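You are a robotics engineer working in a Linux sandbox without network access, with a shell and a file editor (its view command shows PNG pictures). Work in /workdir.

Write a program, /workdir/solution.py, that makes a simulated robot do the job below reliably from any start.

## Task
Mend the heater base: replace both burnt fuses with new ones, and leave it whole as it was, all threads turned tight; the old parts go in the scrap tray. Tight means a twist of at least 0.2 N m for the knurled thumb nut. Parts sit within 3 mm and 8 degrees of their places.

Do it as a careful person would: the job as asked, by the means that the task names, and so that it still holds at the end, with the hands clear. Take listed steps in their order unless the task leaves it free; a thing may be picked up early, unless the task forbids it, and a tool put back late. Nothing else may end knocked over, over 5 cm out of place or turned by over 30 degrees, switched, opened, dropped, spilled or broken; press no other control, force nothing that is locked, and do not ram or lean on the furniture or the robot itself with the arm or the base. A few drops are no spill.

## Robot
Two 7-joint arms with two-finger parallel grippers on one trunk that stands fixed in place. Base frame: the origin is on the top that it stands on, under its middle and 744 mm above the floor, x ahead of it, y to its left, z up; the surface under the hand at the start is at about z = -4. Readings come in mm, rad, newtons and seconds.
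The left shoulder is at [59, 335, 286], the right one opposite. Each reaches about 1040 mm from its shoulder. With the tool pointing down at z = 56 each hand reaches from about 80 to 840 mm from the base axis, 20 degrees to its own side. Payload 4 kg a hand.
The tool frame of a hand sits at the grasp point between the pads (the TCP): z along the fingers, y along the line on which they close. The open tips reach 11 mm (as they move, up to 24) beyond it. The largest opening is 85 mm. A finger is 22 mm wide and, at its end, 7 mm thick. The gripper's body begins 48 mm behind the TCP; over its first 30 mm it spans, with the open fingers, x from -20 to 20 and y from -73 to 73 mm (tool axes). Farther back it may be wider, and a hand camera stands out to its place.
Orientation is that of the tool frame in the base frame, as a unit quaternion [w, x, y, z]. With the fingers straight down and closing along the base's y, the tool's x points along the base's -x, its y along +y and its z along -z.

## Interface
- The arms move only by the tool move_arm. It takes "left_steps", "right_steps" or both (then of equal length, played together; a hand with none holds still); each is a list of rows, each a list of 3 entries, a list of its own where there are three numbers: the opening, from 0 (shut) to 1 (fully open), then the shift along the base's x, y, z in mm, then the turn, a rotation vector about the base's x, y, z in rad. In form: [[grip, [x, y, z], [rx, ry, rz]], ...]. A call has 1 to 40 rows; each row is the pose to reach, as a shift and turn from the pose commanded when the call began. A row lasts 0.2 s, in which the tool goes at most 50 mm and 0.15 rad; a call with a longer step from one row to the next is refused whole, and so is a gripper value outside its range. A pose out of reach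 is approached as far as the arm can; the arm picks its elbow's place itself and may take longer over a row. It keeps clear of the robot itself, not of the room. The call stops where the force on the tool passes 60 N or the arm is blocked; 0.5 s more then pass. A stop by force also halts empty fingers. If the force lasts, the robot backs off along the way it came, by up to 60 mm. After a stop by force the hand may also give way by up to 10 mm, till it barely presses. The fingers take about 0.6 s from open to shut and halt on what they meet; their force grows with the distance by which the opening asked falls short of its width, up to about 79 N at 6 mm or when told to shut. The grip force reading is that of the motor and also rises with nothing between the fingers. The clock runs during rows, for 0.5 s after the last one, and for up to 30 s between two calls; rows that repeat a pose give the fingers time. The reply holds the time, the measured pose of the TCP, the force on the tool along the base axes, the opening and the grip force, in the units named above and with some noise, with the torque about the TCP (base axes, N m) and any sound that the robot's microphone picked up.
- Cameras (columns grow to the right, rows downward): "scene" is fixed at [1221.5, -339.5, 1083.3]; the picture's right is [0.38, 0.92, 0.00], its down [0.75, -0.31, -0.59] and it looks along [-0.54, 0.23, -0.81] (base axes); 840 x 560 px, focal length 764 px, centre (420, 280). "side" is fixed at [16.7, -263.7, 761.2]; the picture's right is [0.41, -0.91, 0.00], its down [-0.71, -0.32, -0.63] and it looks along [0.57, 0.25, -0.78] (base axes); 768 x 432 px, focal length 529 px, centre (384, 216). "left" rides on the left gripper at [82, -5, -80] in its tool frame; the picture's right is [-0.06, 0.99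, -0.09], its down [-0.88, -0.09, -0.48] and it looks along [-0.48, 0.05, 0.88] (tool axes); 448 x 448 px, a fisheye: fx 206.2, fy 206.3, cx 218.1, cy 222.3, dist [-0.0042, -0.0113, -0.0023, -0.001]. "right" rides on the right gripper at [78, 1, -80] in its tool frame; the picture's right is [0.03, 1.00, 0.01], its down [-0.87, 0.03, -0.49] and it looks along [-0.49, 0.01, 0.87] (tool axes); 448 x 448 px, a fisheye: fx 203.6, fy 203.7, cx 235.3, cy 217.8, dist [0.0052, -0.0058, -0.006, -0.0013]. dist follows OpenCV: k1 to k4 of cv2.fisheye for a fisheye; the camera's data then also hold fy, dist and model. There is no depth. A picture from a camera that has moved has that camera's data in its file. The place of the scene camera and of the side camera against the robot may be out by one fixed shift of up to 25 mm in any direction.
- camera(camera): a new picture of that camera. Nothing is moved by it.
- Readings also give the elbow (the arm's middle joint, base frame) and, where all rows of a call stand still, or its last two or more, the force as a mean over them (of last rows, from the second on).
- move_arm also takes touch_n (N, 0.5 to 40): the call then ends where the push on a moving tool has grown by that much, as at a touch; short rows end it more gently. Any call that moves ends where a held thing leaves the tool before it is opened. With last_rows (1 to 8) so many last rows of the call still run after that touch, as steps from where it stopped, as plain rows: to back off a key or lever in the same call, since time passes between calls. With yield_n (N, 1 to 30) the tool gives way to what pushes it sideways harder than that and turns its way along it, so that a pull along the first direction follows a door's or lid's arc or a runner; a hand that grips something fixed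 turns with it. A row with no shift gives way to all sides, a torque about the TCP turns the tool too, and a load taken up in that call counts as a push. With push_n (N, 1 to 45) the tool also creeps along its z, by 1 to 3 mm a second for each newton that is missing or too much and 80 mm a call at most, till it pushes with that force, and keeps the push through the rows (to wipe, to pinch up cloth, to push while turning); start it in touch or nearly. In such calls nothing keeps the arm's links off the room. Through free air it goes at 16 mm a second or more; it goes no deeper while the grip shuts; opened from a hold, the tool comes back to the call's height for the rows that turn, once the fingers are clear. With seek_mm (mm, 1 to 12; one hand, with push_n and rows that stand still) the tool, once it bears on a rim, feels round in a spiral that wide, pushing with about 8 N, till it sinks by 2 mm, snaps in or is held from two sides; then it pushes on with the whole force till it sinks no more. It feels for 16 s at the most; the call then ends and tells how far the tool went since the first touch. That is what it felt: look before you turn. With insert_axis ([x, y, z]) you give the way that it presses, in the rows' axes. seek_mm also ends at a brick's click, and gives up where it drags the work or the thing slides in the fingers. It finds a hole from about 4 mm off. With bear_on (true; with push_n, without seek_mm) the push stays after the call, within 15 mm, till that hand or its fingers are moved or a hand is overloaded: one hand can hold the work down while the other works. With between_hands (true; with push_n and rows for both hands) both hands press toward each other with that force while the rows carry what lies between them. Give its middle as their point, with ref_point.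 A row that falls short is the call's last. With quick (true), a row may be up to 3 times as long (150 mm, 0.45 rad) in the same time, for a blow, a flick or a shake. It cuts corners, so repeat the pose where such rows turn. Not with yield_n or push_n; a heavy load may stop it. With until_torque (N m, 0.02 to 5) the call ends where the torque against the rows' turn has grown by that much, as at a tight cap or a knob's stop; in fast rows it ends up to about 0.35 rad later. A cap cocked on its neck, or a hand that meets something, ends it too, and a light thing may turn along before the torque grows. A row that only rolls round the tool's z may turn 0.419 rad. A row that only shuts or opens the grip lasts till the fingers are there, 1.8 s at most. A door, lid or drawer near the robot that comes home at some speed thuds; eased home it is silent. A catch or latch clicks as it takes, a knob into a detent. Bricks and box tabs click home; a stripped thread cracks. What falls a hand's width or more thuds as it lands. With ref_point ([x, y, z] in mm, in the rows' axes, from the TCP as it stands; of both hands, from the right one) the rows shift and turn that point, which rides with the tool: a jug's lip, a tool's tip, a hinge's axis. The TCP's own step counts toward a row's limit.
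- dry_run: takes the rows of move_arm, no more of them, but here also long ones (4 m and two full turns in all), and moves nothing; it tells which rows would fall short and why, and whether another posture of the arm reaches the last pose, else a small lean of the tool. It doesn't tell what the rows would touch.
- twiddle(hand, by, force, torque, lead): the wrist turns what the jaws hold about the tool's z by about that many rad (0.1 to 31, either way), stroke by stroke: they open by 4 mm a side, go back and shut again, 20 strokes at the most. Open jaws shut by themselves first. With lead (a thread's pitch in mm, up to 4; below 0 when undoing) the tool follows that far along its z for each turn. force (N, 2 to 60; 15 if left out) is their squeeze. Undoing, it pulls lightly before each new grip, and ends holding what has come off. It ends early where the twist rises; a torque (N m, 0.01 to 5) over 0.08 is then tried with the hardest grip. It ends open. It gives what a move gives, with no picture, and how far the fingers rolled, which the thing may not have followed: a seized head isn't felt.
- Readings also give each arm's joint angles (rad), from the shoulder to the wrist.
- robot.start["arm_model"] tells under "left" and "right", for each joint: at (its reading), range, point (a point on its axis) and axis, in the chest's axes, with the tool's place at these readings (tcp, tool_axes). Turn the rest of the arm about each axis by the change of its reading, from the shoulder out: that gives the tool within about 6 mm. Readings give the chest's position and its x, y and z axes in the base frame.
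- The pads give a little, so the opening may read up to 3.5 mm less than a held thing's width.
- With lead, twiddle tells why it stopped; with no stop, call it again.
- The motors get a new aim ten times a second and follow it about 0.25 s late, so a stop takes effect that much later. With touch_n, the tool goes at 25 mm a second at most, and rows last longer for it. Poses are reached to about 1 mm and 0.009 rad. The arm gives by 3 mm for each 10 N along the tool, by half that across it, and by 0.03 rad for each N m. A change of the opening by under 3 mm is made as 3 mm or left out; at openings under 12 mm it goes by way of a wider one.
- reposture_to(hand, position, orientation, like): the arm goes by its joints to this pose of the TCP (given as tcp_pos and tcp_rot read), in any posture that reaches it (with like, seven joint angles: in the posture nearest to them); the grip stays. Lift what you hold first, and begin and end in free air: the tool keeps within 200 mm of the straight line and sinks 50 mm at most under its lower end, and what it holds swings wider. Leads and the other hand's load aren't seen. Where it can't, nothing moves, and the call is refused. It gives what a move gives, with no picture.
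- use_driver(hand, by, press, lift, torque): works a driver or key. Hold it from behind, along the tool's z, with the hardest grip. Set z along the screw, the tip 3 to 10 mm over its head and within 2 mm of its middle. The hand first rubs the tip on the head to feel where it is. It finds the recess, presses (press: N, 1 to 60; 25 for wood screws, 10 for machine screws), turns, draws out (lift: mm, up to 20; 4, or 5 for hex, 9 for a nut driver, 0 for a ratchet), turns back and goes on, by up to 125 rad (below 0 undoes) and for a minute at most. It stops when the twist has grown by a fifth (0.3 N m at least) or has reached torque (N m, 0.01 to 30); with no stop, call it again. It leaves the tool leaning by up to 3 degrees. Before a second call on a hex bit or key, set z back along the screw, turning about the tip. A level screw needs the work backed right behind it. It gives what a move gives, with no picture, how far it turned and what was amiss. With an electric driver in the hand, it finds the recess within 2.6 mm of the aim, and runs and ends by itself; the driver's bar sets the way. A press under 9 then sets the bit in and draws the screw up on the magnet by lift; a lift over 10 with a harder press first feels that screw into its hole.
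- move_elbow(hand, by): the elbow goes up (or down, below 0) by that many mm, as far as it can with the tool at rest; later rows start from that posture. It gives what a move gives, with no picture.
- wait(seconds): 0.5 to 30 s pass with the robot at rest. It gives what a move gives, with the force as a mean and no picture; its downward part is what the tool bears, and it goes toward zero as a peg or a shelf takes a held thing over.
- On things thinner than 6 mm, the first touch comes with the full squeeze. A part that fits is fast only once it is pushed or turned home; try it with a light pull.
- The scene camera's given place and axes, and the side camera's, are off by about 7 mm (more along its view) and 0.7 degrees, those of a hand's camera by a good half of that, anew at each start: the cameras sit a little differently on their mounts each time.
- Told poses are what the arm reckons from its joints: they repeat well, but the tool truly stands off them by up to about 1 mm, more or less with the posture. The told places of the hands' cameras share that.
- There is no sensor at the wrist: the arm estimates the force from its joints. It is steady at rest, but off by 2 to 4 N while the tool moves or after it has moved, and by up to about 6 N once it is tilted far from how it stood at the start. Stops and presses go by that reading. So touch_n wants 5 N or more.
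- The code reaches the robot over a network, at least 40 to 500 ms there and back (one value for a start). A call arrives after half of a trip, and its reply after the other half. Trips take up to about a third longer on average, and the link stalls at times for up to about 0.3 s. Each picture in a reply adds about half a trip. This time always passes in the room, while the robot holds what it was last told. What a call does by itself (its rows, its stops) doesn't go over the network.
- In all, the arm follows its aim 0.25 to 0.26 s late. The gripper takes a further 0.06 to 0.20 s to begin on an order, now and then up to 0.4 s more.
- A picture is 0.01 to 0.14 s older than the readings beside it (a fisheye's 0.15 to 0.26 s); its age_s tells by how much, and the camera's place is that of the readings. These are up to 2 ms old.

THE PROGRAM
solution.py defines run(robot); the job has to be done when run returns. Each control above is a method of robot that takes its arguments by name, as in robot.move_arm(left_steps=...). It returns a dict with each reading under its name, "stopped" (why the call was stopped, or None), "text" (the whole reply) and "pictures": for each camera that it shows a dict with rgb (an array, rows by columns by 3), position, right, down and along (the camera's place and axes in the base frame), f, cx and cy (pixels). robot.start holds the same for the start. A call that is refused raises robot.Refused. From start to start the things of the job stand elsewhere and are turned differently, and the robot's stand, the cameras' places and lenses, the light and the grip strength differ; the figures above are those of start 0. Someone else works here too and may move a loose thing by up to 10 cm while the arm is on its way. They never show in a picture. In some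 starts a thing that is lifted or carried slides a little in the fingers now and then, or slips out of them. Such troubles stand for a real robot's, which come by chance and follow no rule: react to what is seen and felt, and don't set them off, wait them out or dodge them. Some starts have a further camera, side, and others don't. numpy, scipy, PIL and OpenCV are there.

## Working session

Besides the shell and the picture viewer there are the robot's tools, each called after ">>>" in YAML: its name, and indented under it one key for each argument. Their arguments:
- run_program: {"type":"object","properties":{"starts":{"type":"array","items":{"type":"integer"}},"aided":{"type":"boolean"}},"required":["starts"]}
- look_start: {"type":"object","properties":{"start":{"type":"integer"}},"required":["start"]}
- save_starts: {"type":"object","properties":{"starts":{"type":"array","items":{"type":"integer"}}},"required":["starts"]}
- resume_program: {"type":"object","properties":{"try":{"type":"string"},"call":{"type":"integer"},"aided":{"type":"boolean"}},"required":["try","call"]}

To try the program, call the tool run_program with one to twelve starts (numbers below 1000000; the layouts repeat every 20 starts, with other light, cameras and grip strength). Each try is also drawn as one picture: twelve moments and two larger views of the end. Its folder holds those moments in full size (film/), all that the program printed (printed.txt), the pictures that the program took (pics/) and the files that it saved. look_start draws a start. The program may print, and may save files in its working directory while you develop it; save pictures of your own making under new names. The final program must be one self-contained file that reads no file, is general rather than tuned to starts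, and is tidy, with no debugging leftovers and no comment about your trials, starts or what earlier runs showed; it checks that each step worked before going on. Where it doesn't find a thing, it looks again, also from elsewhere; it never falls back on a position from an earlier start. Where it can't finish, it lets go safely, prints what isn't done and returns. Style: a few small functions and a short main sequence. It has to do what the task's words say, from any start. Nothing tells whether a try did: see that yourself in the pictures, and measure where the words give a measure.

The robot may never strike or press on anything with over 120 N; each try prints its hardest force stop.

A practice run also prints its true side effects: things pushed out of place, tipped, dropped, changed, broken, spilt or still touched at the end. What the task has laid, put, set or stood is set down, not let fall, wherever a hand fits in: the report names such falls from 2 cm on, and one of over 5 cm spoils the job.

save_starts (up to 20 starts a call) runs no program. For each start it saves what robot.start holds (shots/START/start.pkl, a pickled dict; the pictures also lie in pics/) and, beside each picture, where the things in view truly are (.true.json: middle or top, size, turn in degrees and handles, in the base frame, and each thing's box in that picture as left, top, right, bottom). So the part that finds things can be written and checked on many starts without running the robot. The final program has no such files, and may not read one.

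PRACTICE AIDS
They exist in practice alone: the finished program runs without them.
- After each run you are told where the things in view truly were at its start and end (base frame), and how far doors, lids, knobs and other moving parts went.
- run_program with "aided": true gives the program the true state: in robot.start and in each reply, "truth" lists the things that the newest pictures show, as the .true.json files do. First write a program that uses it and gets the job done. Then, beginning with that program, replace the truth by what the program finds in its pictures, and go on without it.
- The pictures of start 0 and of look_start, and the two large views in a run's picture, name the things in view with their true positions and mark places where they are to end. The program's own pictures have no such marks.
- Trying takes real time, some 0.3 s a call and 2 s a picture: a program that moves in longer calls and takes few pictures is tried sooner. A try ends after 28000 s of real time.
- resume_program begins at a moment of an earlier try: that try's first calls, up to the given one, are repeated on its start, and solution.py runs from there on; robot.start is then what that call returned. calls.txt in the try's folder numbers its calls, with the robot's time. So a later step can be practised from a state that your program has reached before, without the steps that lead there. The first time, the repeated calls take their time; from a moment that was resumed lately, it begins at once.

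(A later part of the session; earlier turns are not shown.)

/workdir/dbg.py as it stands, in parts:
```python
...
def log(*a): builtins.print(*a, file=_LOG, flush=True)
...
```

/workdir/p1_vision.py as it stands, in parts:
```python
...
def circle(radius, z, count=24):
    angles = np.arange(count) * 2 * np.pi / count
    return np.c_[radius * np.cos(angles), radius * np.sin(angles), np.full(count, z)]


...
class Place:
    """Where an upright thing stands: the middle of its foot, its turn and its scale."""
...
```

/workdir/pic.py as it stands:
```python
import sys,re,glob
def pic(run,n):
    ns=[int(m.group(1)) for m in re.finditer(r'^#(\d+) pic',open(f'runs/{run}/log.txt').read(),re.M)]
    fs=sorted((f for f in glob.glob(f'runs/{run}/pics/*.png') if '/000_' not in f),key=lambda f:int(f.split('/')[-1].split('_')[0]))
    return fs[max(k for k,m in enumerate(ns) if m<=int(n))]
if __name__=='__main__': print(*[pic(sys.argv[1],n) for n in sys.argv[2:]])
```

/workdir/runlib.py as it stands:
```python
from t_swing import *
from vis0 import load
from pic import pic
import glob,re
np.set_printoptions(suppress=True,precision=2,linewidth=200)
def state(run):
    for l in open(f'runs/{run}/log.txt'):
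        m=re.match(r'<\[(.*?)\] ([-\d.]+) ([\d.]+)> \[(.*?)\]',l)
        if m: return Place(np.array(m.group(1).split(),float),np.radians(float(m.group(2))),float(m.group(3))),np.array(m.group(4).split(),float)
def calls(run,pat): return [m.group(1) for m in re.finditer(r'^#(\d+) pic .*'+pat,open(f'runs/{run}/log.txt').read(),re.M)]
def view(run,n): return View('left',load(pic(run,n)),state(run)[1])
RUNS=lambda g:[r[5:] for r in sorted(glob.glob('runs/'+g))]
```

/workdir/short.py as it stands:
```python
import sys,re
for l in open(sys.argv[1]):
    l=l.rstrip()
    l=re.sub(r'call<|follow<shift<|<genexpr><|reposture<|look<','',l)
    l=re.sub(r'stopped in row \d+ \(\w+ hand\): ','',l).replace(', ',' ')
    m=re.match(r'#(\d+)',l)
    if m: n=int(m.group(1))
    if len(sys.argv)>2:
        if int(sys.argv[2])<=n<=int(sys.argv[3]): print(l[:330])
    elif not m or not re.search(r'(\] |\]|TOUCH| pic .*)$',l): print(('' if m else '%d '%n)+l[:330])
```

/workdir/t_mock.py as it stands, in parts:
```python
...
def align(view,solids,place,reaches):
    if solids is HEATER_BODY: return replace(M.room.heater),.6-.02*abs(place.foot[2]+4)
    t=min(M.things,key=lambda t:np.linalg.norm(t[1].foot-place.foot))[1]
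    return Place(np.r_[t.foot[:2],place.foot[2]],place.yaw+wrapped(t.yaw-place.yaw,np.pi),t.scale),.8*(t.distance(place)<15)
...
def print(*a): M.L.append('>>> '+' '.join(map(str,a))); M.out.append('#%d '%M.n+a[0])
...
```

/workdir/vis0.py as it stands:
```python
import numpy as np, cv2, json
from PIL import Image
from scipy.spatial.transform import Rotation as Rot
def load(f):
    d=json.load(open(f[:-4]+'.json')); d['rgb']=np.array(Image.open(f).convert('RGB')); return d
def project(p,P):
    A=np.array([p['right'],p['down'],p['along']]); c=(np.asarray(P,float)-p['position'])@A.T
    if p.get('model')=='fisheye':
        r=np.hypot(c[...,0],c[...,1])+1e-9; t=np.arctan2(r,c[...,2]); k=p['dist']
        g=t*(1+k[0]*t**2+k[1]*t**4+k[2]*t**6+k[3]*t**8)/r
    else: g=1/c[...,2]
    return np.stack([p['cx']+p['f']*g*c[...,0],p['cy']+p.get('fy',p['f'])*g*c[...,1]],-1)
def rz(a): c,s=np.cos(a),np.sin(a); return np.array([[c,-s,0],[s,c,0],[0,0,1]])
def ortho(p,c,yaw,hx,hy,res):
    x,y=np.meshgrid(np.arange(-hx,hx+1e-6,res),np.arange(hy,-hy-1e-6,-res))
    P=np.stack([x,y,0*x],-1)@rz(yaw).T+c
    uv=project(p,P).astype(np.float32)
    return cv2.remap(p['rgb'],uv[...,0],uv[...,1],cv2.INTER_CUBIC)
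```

View /workdir/tmp/o.png

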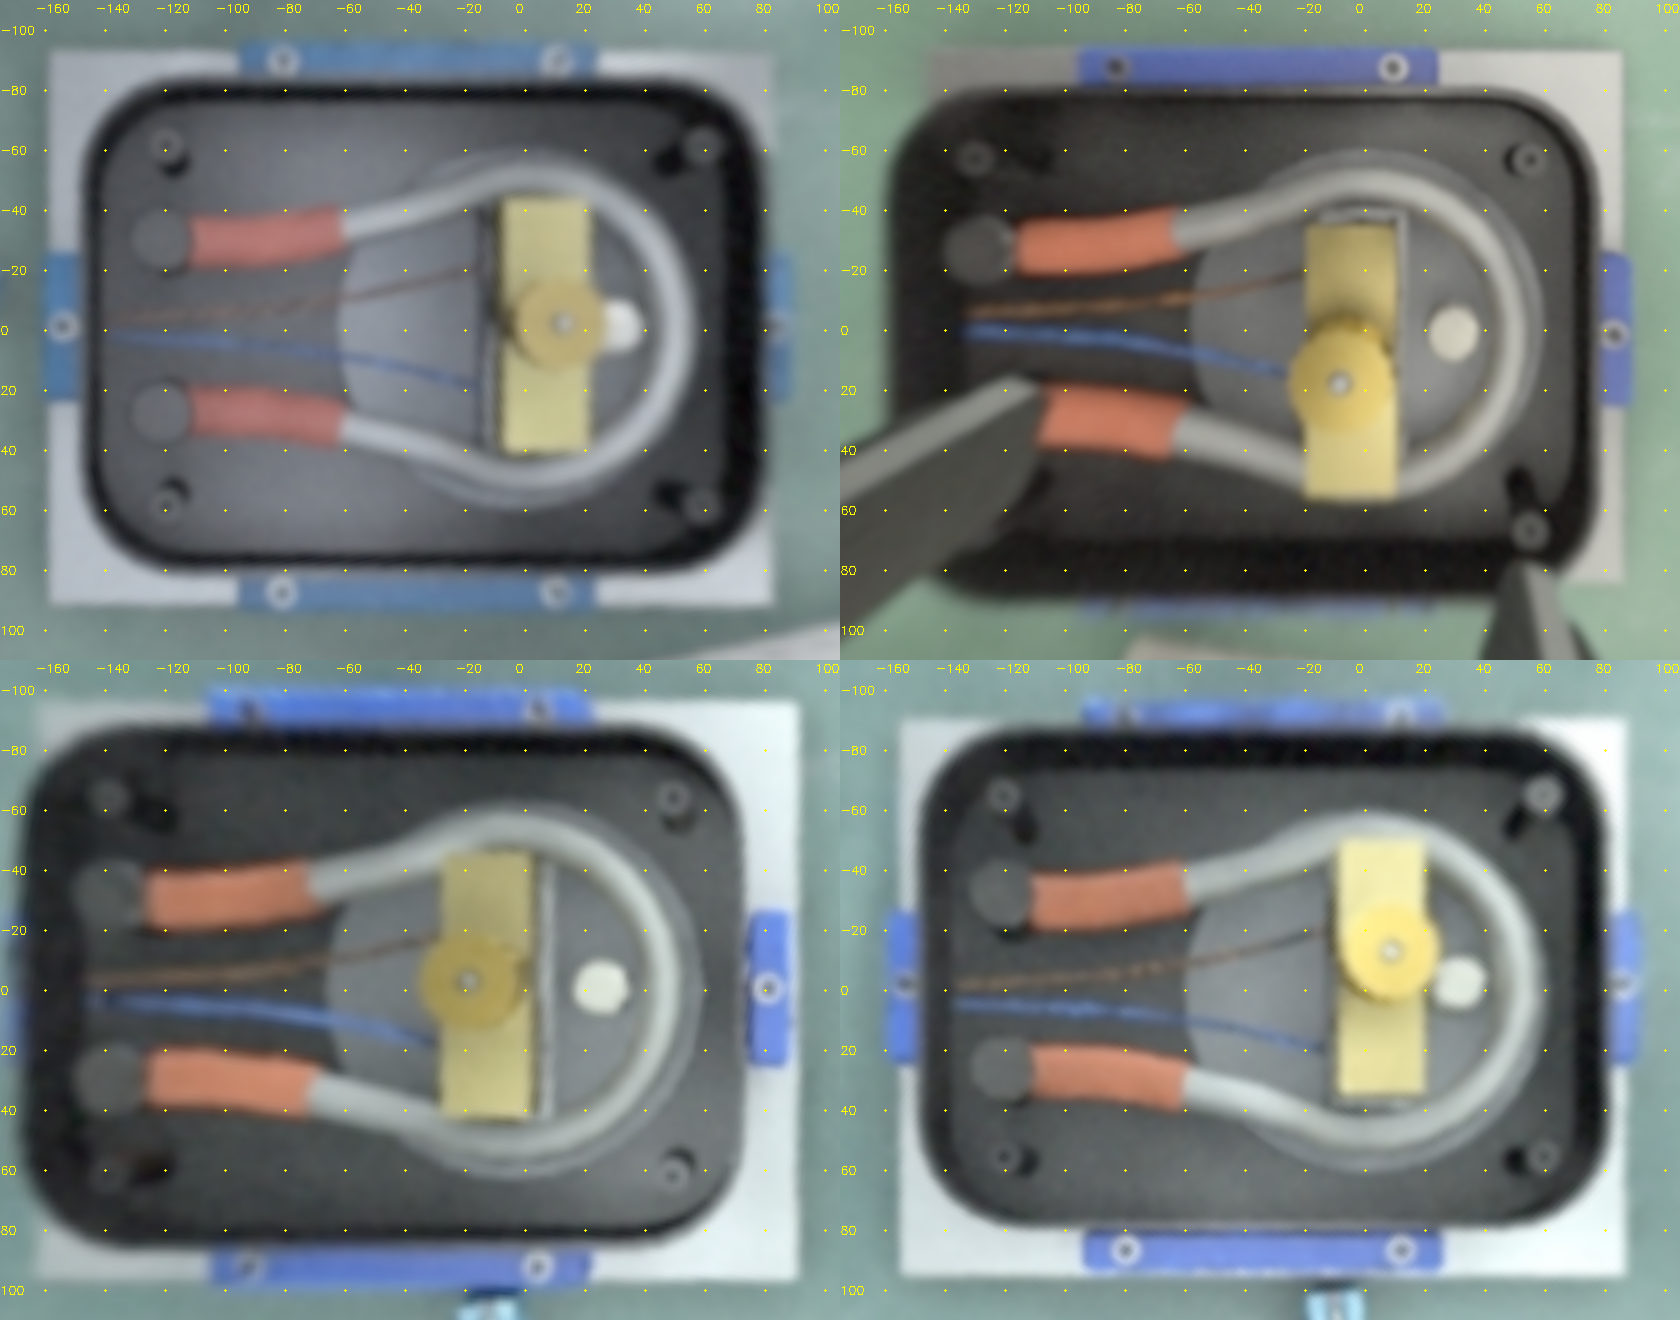

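```bash
cd /workdir; cat > t_nut.py <<'E'
from runlib import *
S=[]
for run in RUNS('018_*'):
    if run[-2:]=='77': continue
    L=open(f'runs/{run}/log.txt').read()
    for m in re.finditer(r'#(\d+) pic (\w+) .*\n(again|close) thumb nut <\[(.*?)\] ([-\d.]+) ([\d.]+)> ([\d.]+) ERR \[(.*?)\]',L):
        pl=Place(np.array(m.group(4).split(),float),0,float(m.group(6)))
        S.append((m.group(3),view(run,m.group(1)),pl,pl.foot[:2]-np.array(m.group(8).split(),float)))
for r in (12.8,13.2,13.6):
  for t in (7,8,9,10):
    O=np.r_[circle(7.5,0),circle(r,15-t),circle(r,15)]; o='%.1f %d'%(r,t)
    for kind in ('close','again'):
        R_=[]
        for k,v,pl,tr in S:
            if k!=kind: continue
            p,s=align(v,[(O,'brass')],pl,[6,4,3,3]); d=(pl.foot-v.position)[:2]; R_.append((s,(p.foot[:2]-tr)@d/np.linalg.norm(d)))
        R_=np.array(R_); o+=' | %s share %.2f min %.2f err %.2f sd %.2f'%(kind,R_[:,0].mean(),R_[:,0].min(),R_[:,1].mean(),R_[:,1].std())
    print(o)
E
python t_nut.py; python short.py runs/018_start71/log.txt 250 256 | cut -c1-200;  python short.py runs/018_start64/log.txt 275 278 | cut -c1-200; python short.py runs/018_start75/log.txt 300 303 | cut -c1-200;python short.py runs/018_start75/log.txt 331 334 | cut -c1-200; grep -h -B1 "^fit" runs/018_start7[249]/log.txt | cut -c1-150 | grep -v "^--" | sed 's/call<follow<shift<<genexpr>//'
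```

```text
12.8 7 | close share 0.98 min 0.88 err 0.67 sd 0.83 | again share 0.67 min 0.65 err -0.43 sd 0.93
12.8 8 | close share 0.98 min 0.88 err 0.69 sd 0.84 | again share 0.66 min 0.64 err -0.45 sd 0.92
12.8 9 | close share 0.98 min 0.86 err 0.70 sd 0.85 | again share 0.65 min 0.62 err -0.49 sd 0.92
12.8 10 | close share 0.97 min 0.86 err 0.71 sd 0.86 | again share 0.66 min 0.60 err -0.52 sd 0.92
13.2 7 | close share 0.89 min 0.62 err 0.66 sd 1.01 | again share 0.60 min 0.51 err -0.98 sd 0.94
13.2 8 | close share 0.87 min 0.65 err 0.70 sd 0.97 | again share 0.60 min 0.55 err -1.00 sd 0.94
13.2 9 | close share 0.84 min 0.62 err 0.76 sd 1.06 | again share 0.63 min 0.53 err -1.00 sd 0.92
13.2 10 | close share 0.81 min 0.61 err 0.73 sd 1.12 | again share 0.65 min 0.57 err -0.91 sd 0.86
13.6 7 | close share 0.64 min 0.57 err 1.38 sd 1.06 | again share 0.56 min 0.47 err -1.45 sd 0.90
13.6 8 | close share 0.64 min 0.56 err 1.50 sd 1.09 | again share 0.58 min 0.45 err -1.38 sd 0.84
13.6 9 | close share 0.66 min 0.57 err 1.47 sd 1.09 | again share 0.59 min 0.51 err -1.24 sd 0.76
13.6 10 | close share 0.64 min 0.54 err 1.63 sd 1.09 | again share 0.59 min 0.49 err -1.14 sd 0.72
#250 r travel<approach t495 [253.2 44.1 121.4] F [1.2 0.4 -0.9] Mz -0.02 w 18.9 28.9 q3,7 [0.009 -1.63]
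#251 pic right hover_over_seat<offer<insert
heater [-0.08  0.1 ] 0.68
#252 r <genexpr> t497 [253.3 43.0 85.3] F [0.6 0.6 1.6] Mz 0.11 w 18.9 28.7 q3,7 [0.01 -1.625]
#253 r <genexpr> t498 [254.3 43.9 75.7] F [1.1 0.3 -0.4] Mz -0.11 w 18.9 29.0 q3,7 [0.01 -1.623]
#254 r <genexpr> t500 [254.1 43.6 70.0] F [1.8 -0.4 0.8] Mz 0.02 w 18.9 29.1 q3,7 [0.014 -1.627] TOUCH
fit new fuse [-0.17  0.5   4.09]
>>> new fuse: it did not go into its seat
#255 r follow<rise<free_hands t502 [254.0 44.1 125.0] F [1.5 -0.4 0.6] Mz -0.04 w 18.9 29.1 q3,7 [0.016 -1.621]
#256 pic scene fixed_views<free_spots<set_aside<free_hands
#275 r <genexpr> t610 [289.5 79.1 97.2] F [0.1 -0.7 1.7] Mz 0.04 w 23.8 50.5 q3,7 [-0.049 1.183]
#276 r <genexpr> t611 [290.0 80.6 87.4] F [-0.8 -1.3 1.3] Mz 0.09 w 23.8 50.6 q3,7 [-0.051 1.187]
#277 r <genexpr> t615 [290.4 80.3 61.8] F [-1.2 -0.9 3.1] Mz 0.16 w 23.8 50.0 q3,7 [-0.051 1.176] TOUCH
fit clamp bar [-0.55 -0.02  2.66]
>>> clamp bar: it did not go into its seat
#278 r follow<rise<free_hands t617 [290.2 79.4 117.3] F [-0.9 -0.4 0.2] Mz 0.03 w 23.8 50.0 q3,7 [-0.068 1.176]
#300 r <genexpr> t688 [325.0 255.8 79.7] F [-0.3 0.0 -2.2] Mz 0.28 w 17.2 26.2 q3,7 [0.007 -1.133]
#301 r <genexpr> t690 [325.5 256.1 68.6] F [0.1 0.1 -0.7] Mz 0.2 w 17.2 25.6 q3,7 [0.01 -1.136]
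#302 r <genexpr> t693 [326.3 256.1 62.4] F [-1.0 0.3 0.3] Mz 0.23 w 17.2 25.5 q3,7 [0.007 -1.131] TOUCH
fit new fuse [-0.18  0.82  2.81]
>>> new fuse: it did not go into its seat
#303 r follow<rise<free_hands t695 [325.9 256.3 117.6] F [0.8 -0.6 -2.1] Mz 0.08 w 17.2 25.4 q3,7 [0.009 -1.133]
#331 r <genexpr> t746 [324.7 256.1 79.4] F [0.9 0.5 0.1] Mz 0.18 w 17.2 24.9 q3,7 [-0.003 -1.143]
#332 r <genexpr> t748 [324.3 256.0 70.1] F [0.6 0.2 -0.7] Mz 0.3 w 17.2 24.7 q3,7 [-0.005 -1.136]
#333 r <genexpr> t750 [324.3 256.3 62.1] F [0.6 0.2 0.3] Mz 0.18 w 17.2 25.0 q3,7 [-0.002 -1.143] TOUCH
fit new fuse [-0.14 -0.11  2.22]
#334 r follow<grip<release t751 [324.3 256.3 62.0] F [0.7 0.5 -0.3] Mz 0.19 w 28.1 0.0 q3,7 [-0.002 -1.143]
#233 r  t488 [474.0, -46.9, 58.4] F [-0.6, -1.1, 0.7] Mz 0.11 w 19.2 25.3 q3,7 [0.002, 0.86] stopped in row 7 (right hand):
fit new fuse [0.11 0.34 0.35]
#257 r  t527 [480.2, 4.4, 60.3] F [0.3, 0.0, 1.6] Mz 0.02 w 19.2 25.4 q3,7 [-0.037, 0.761] stopped in row 7 (right hand): T
fit new fuse [ 0.49 -0.03  1.86]
#280 r  t560 [477.3, -22.3, 61.7] F [-0.6, -2.0, 1.0] Mz -0.01 w 26.9 31.4 q3,7 [-0.03, 0.792] stopped in row 14 (right han
fit clamp bar [0.48 0.45 0.64]
#301 r  t590 [477.4, -21.3, 80.9] F [-0.9, -1.4, 1.5] Mz 0.11 w 27.5 24.0 q3,7 [0.01, 0.005] stopped in row 9 (right hand):
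fit thumb nut [0.2  0.61 6.35]
#241 r  t504 [201.9, 203.8, 57.9] F [-0.3, 0.1, -0.4] Mz 0.12 w 16.6 36.9 q3,7 [0.019, -1.456] stopped in row 7 (right hand
fit new fuse [-0.67  0.02  0.41]
#285 r  t573 [246.8, 196.1, 57.0] F [0.0, 0.2, 0.1] Mz -0.08 w 16.6 37.2 q3,7 [0.007, -1.377] stopped in row 7 (right hand)
fit new fuse [0.01 0.3  0.11]
#304 r  t608 [224.6, 200.5, 60.6] F [1.0, 0.4, 1.1] Mz 0.08 w 23.7 44.1 q3,7 [-0.052, 1.677] stopped in row 14 (right hand)
fit clamp bar [-0.52  0.48  0.39]
#324 r  t643 [224.2, 200.1, 78.0] F [0.4, 1.4, 1.1] Mz 0.09 w 24.8 37.3 q3,7 [-0.033, 0.005] stopped in row 9 (right hand):
fit thumb nut [-0.78  0.33  6.59]
#251 r  t544 [229.4, 252.2, 62.3] F [-0.4, -2.3, -0.5] Mz -0.11 w 17.6 27.6 q3,7 [-0.033, 1.703] stopped in row 7 (right ha
fit new fuse [-0.36 -0.1   0.49]
#308 r  t649 [277.1, 245.8, 62.8] F [-1.4, -3.5, -1.7] Mz -0.04 w 17.6 27.0 q3,7 [0.01, -1.323] stopped in row 7 (right han
fit new fuse [-0.22  0.13  0.49]
#330 r  t687 [253.7, 249.5, 64.9] F [0.1, -0.5, -0.3] Mz 0.03 w 24.4 33.2 q3,7 [-0.012, -1.381] stopped in row 14 (right ha
fit clamp bar [-0.72  0.52  0.27]
#349 r  t720 [253.5, 248.5, 84.0] F [-1.7, -3.3, 0.2] Mz 0.0 w 26.4 29.9 q3,7 [-0.014, 0.007] stopped in row 8 (right hand)
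fit thumb nut [-0.45  0.14  7.14]
```

```bash
cd /workdir; sed -i 's/for r in (12.8,13.2,13.6)/for r in (12.5,12.8)/; s/for t in (7,8,9,10)/for t in (1,2,3,4)/; s/O=np.r_\[circle(7.5,0),/O=np.r_[/' t_nut.py; python t_nut.py; grep -h "^close" runs/01[78]_*/log.txt | sed 's/<.*>//' | awk '{print $2,$4}' | sort | awk '{a[$1]=a[$1]" "$2} END{for(k in a) print k, substr(a[k],1,90)}';  grep -h "^again" runs/01[78]_*/log.txt | sed 's/<.*>//' | awk '{print $2,$4}' | sort | awk '{a[$1]=a[$1]" "$2} END{for(k in a) print k, substr(a[k],1,90)}'
```

```text
12.5 1 | close share 0.96 min 0.80 err 0.40 sd 0.82 | again share 0.87 min 0.80 err -0.48 sd 0.85
12.5 2 | close share 0.96 min 0.83 err 0.46 sd 0.81 | again share 0.87 min 0.78 err -0.37 sd 0.83
12.5 3 | close share 0.97 min 0.81 err 0.51 sd 0.80 | again share 0.87 min 0.79 err -0.24 sd 0.85
12.5 4 | close share 0.97 min 0.81 err 0.56 sd 0.79 | again share 0.87 min 0.80 err -0.10 sd 0.87
12.8 1 | close share 0.98 min 0.91 err 0.41 sd 0.82 | again share 0.87 min 0.76 err -0.58 sd 0.84
12.8 2 | close share 0.99 min 0.94 err 0.45 sd 0.81 | again share 0.88 min 0.79 err -0.45 sd 0.85
12.8 3 | close share 0.99 min 0.93 err 0.50 sd 0.81 | again share 0.88 min 0.80 err -0.34 sd 0.86
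12.8 4 | close share 0.99 min 0.93 err 0.54 sd 0.81 | again share 0.81 min 0.70 err -0.35 sd 0.91
new  0.47 0.47 0.48 0.48 0.49 0.51 0.52 0.52 0.53 0.54 0.55 0.56 0.58 0.59 0.59 0.6 0.61 0.61 
thumb  0.62 0.63 0.65 0.65 0.67 0.69 0.71 0.71 0.74 0.75 0.75 0.78 0.79 0.79 0.8 0.8 0.81 0.82 0
clamp  0.97 0.97 0.97 0.99 0.99 1.0 1.0 1.0 1.0 1.0 1.0 1.0 1.0 1.0 1.0 1.0 1.0 1.0 1.0 1.0
burnt  0.94 0.94 0.98
new  0.52 0.63 0.64 0.6727272727272727 0.6727272727272727 0.68 0.7 0.72 0.73 0.74 0.7547169811
thumb  0.37 0.37 0.4 0.44 0.44 0.46 0.4716981132075472 0.49 0.5098039215686274 0.52 0.5294117647
clamp  0.5135135135135135 0.74 0.86 0.89 0.9 0.9027777777777778 0.91 0.93 0.9571428571428572 0.9
burnt  0.9056603773584906 0.9245283018867925 0.9245283018867925
```

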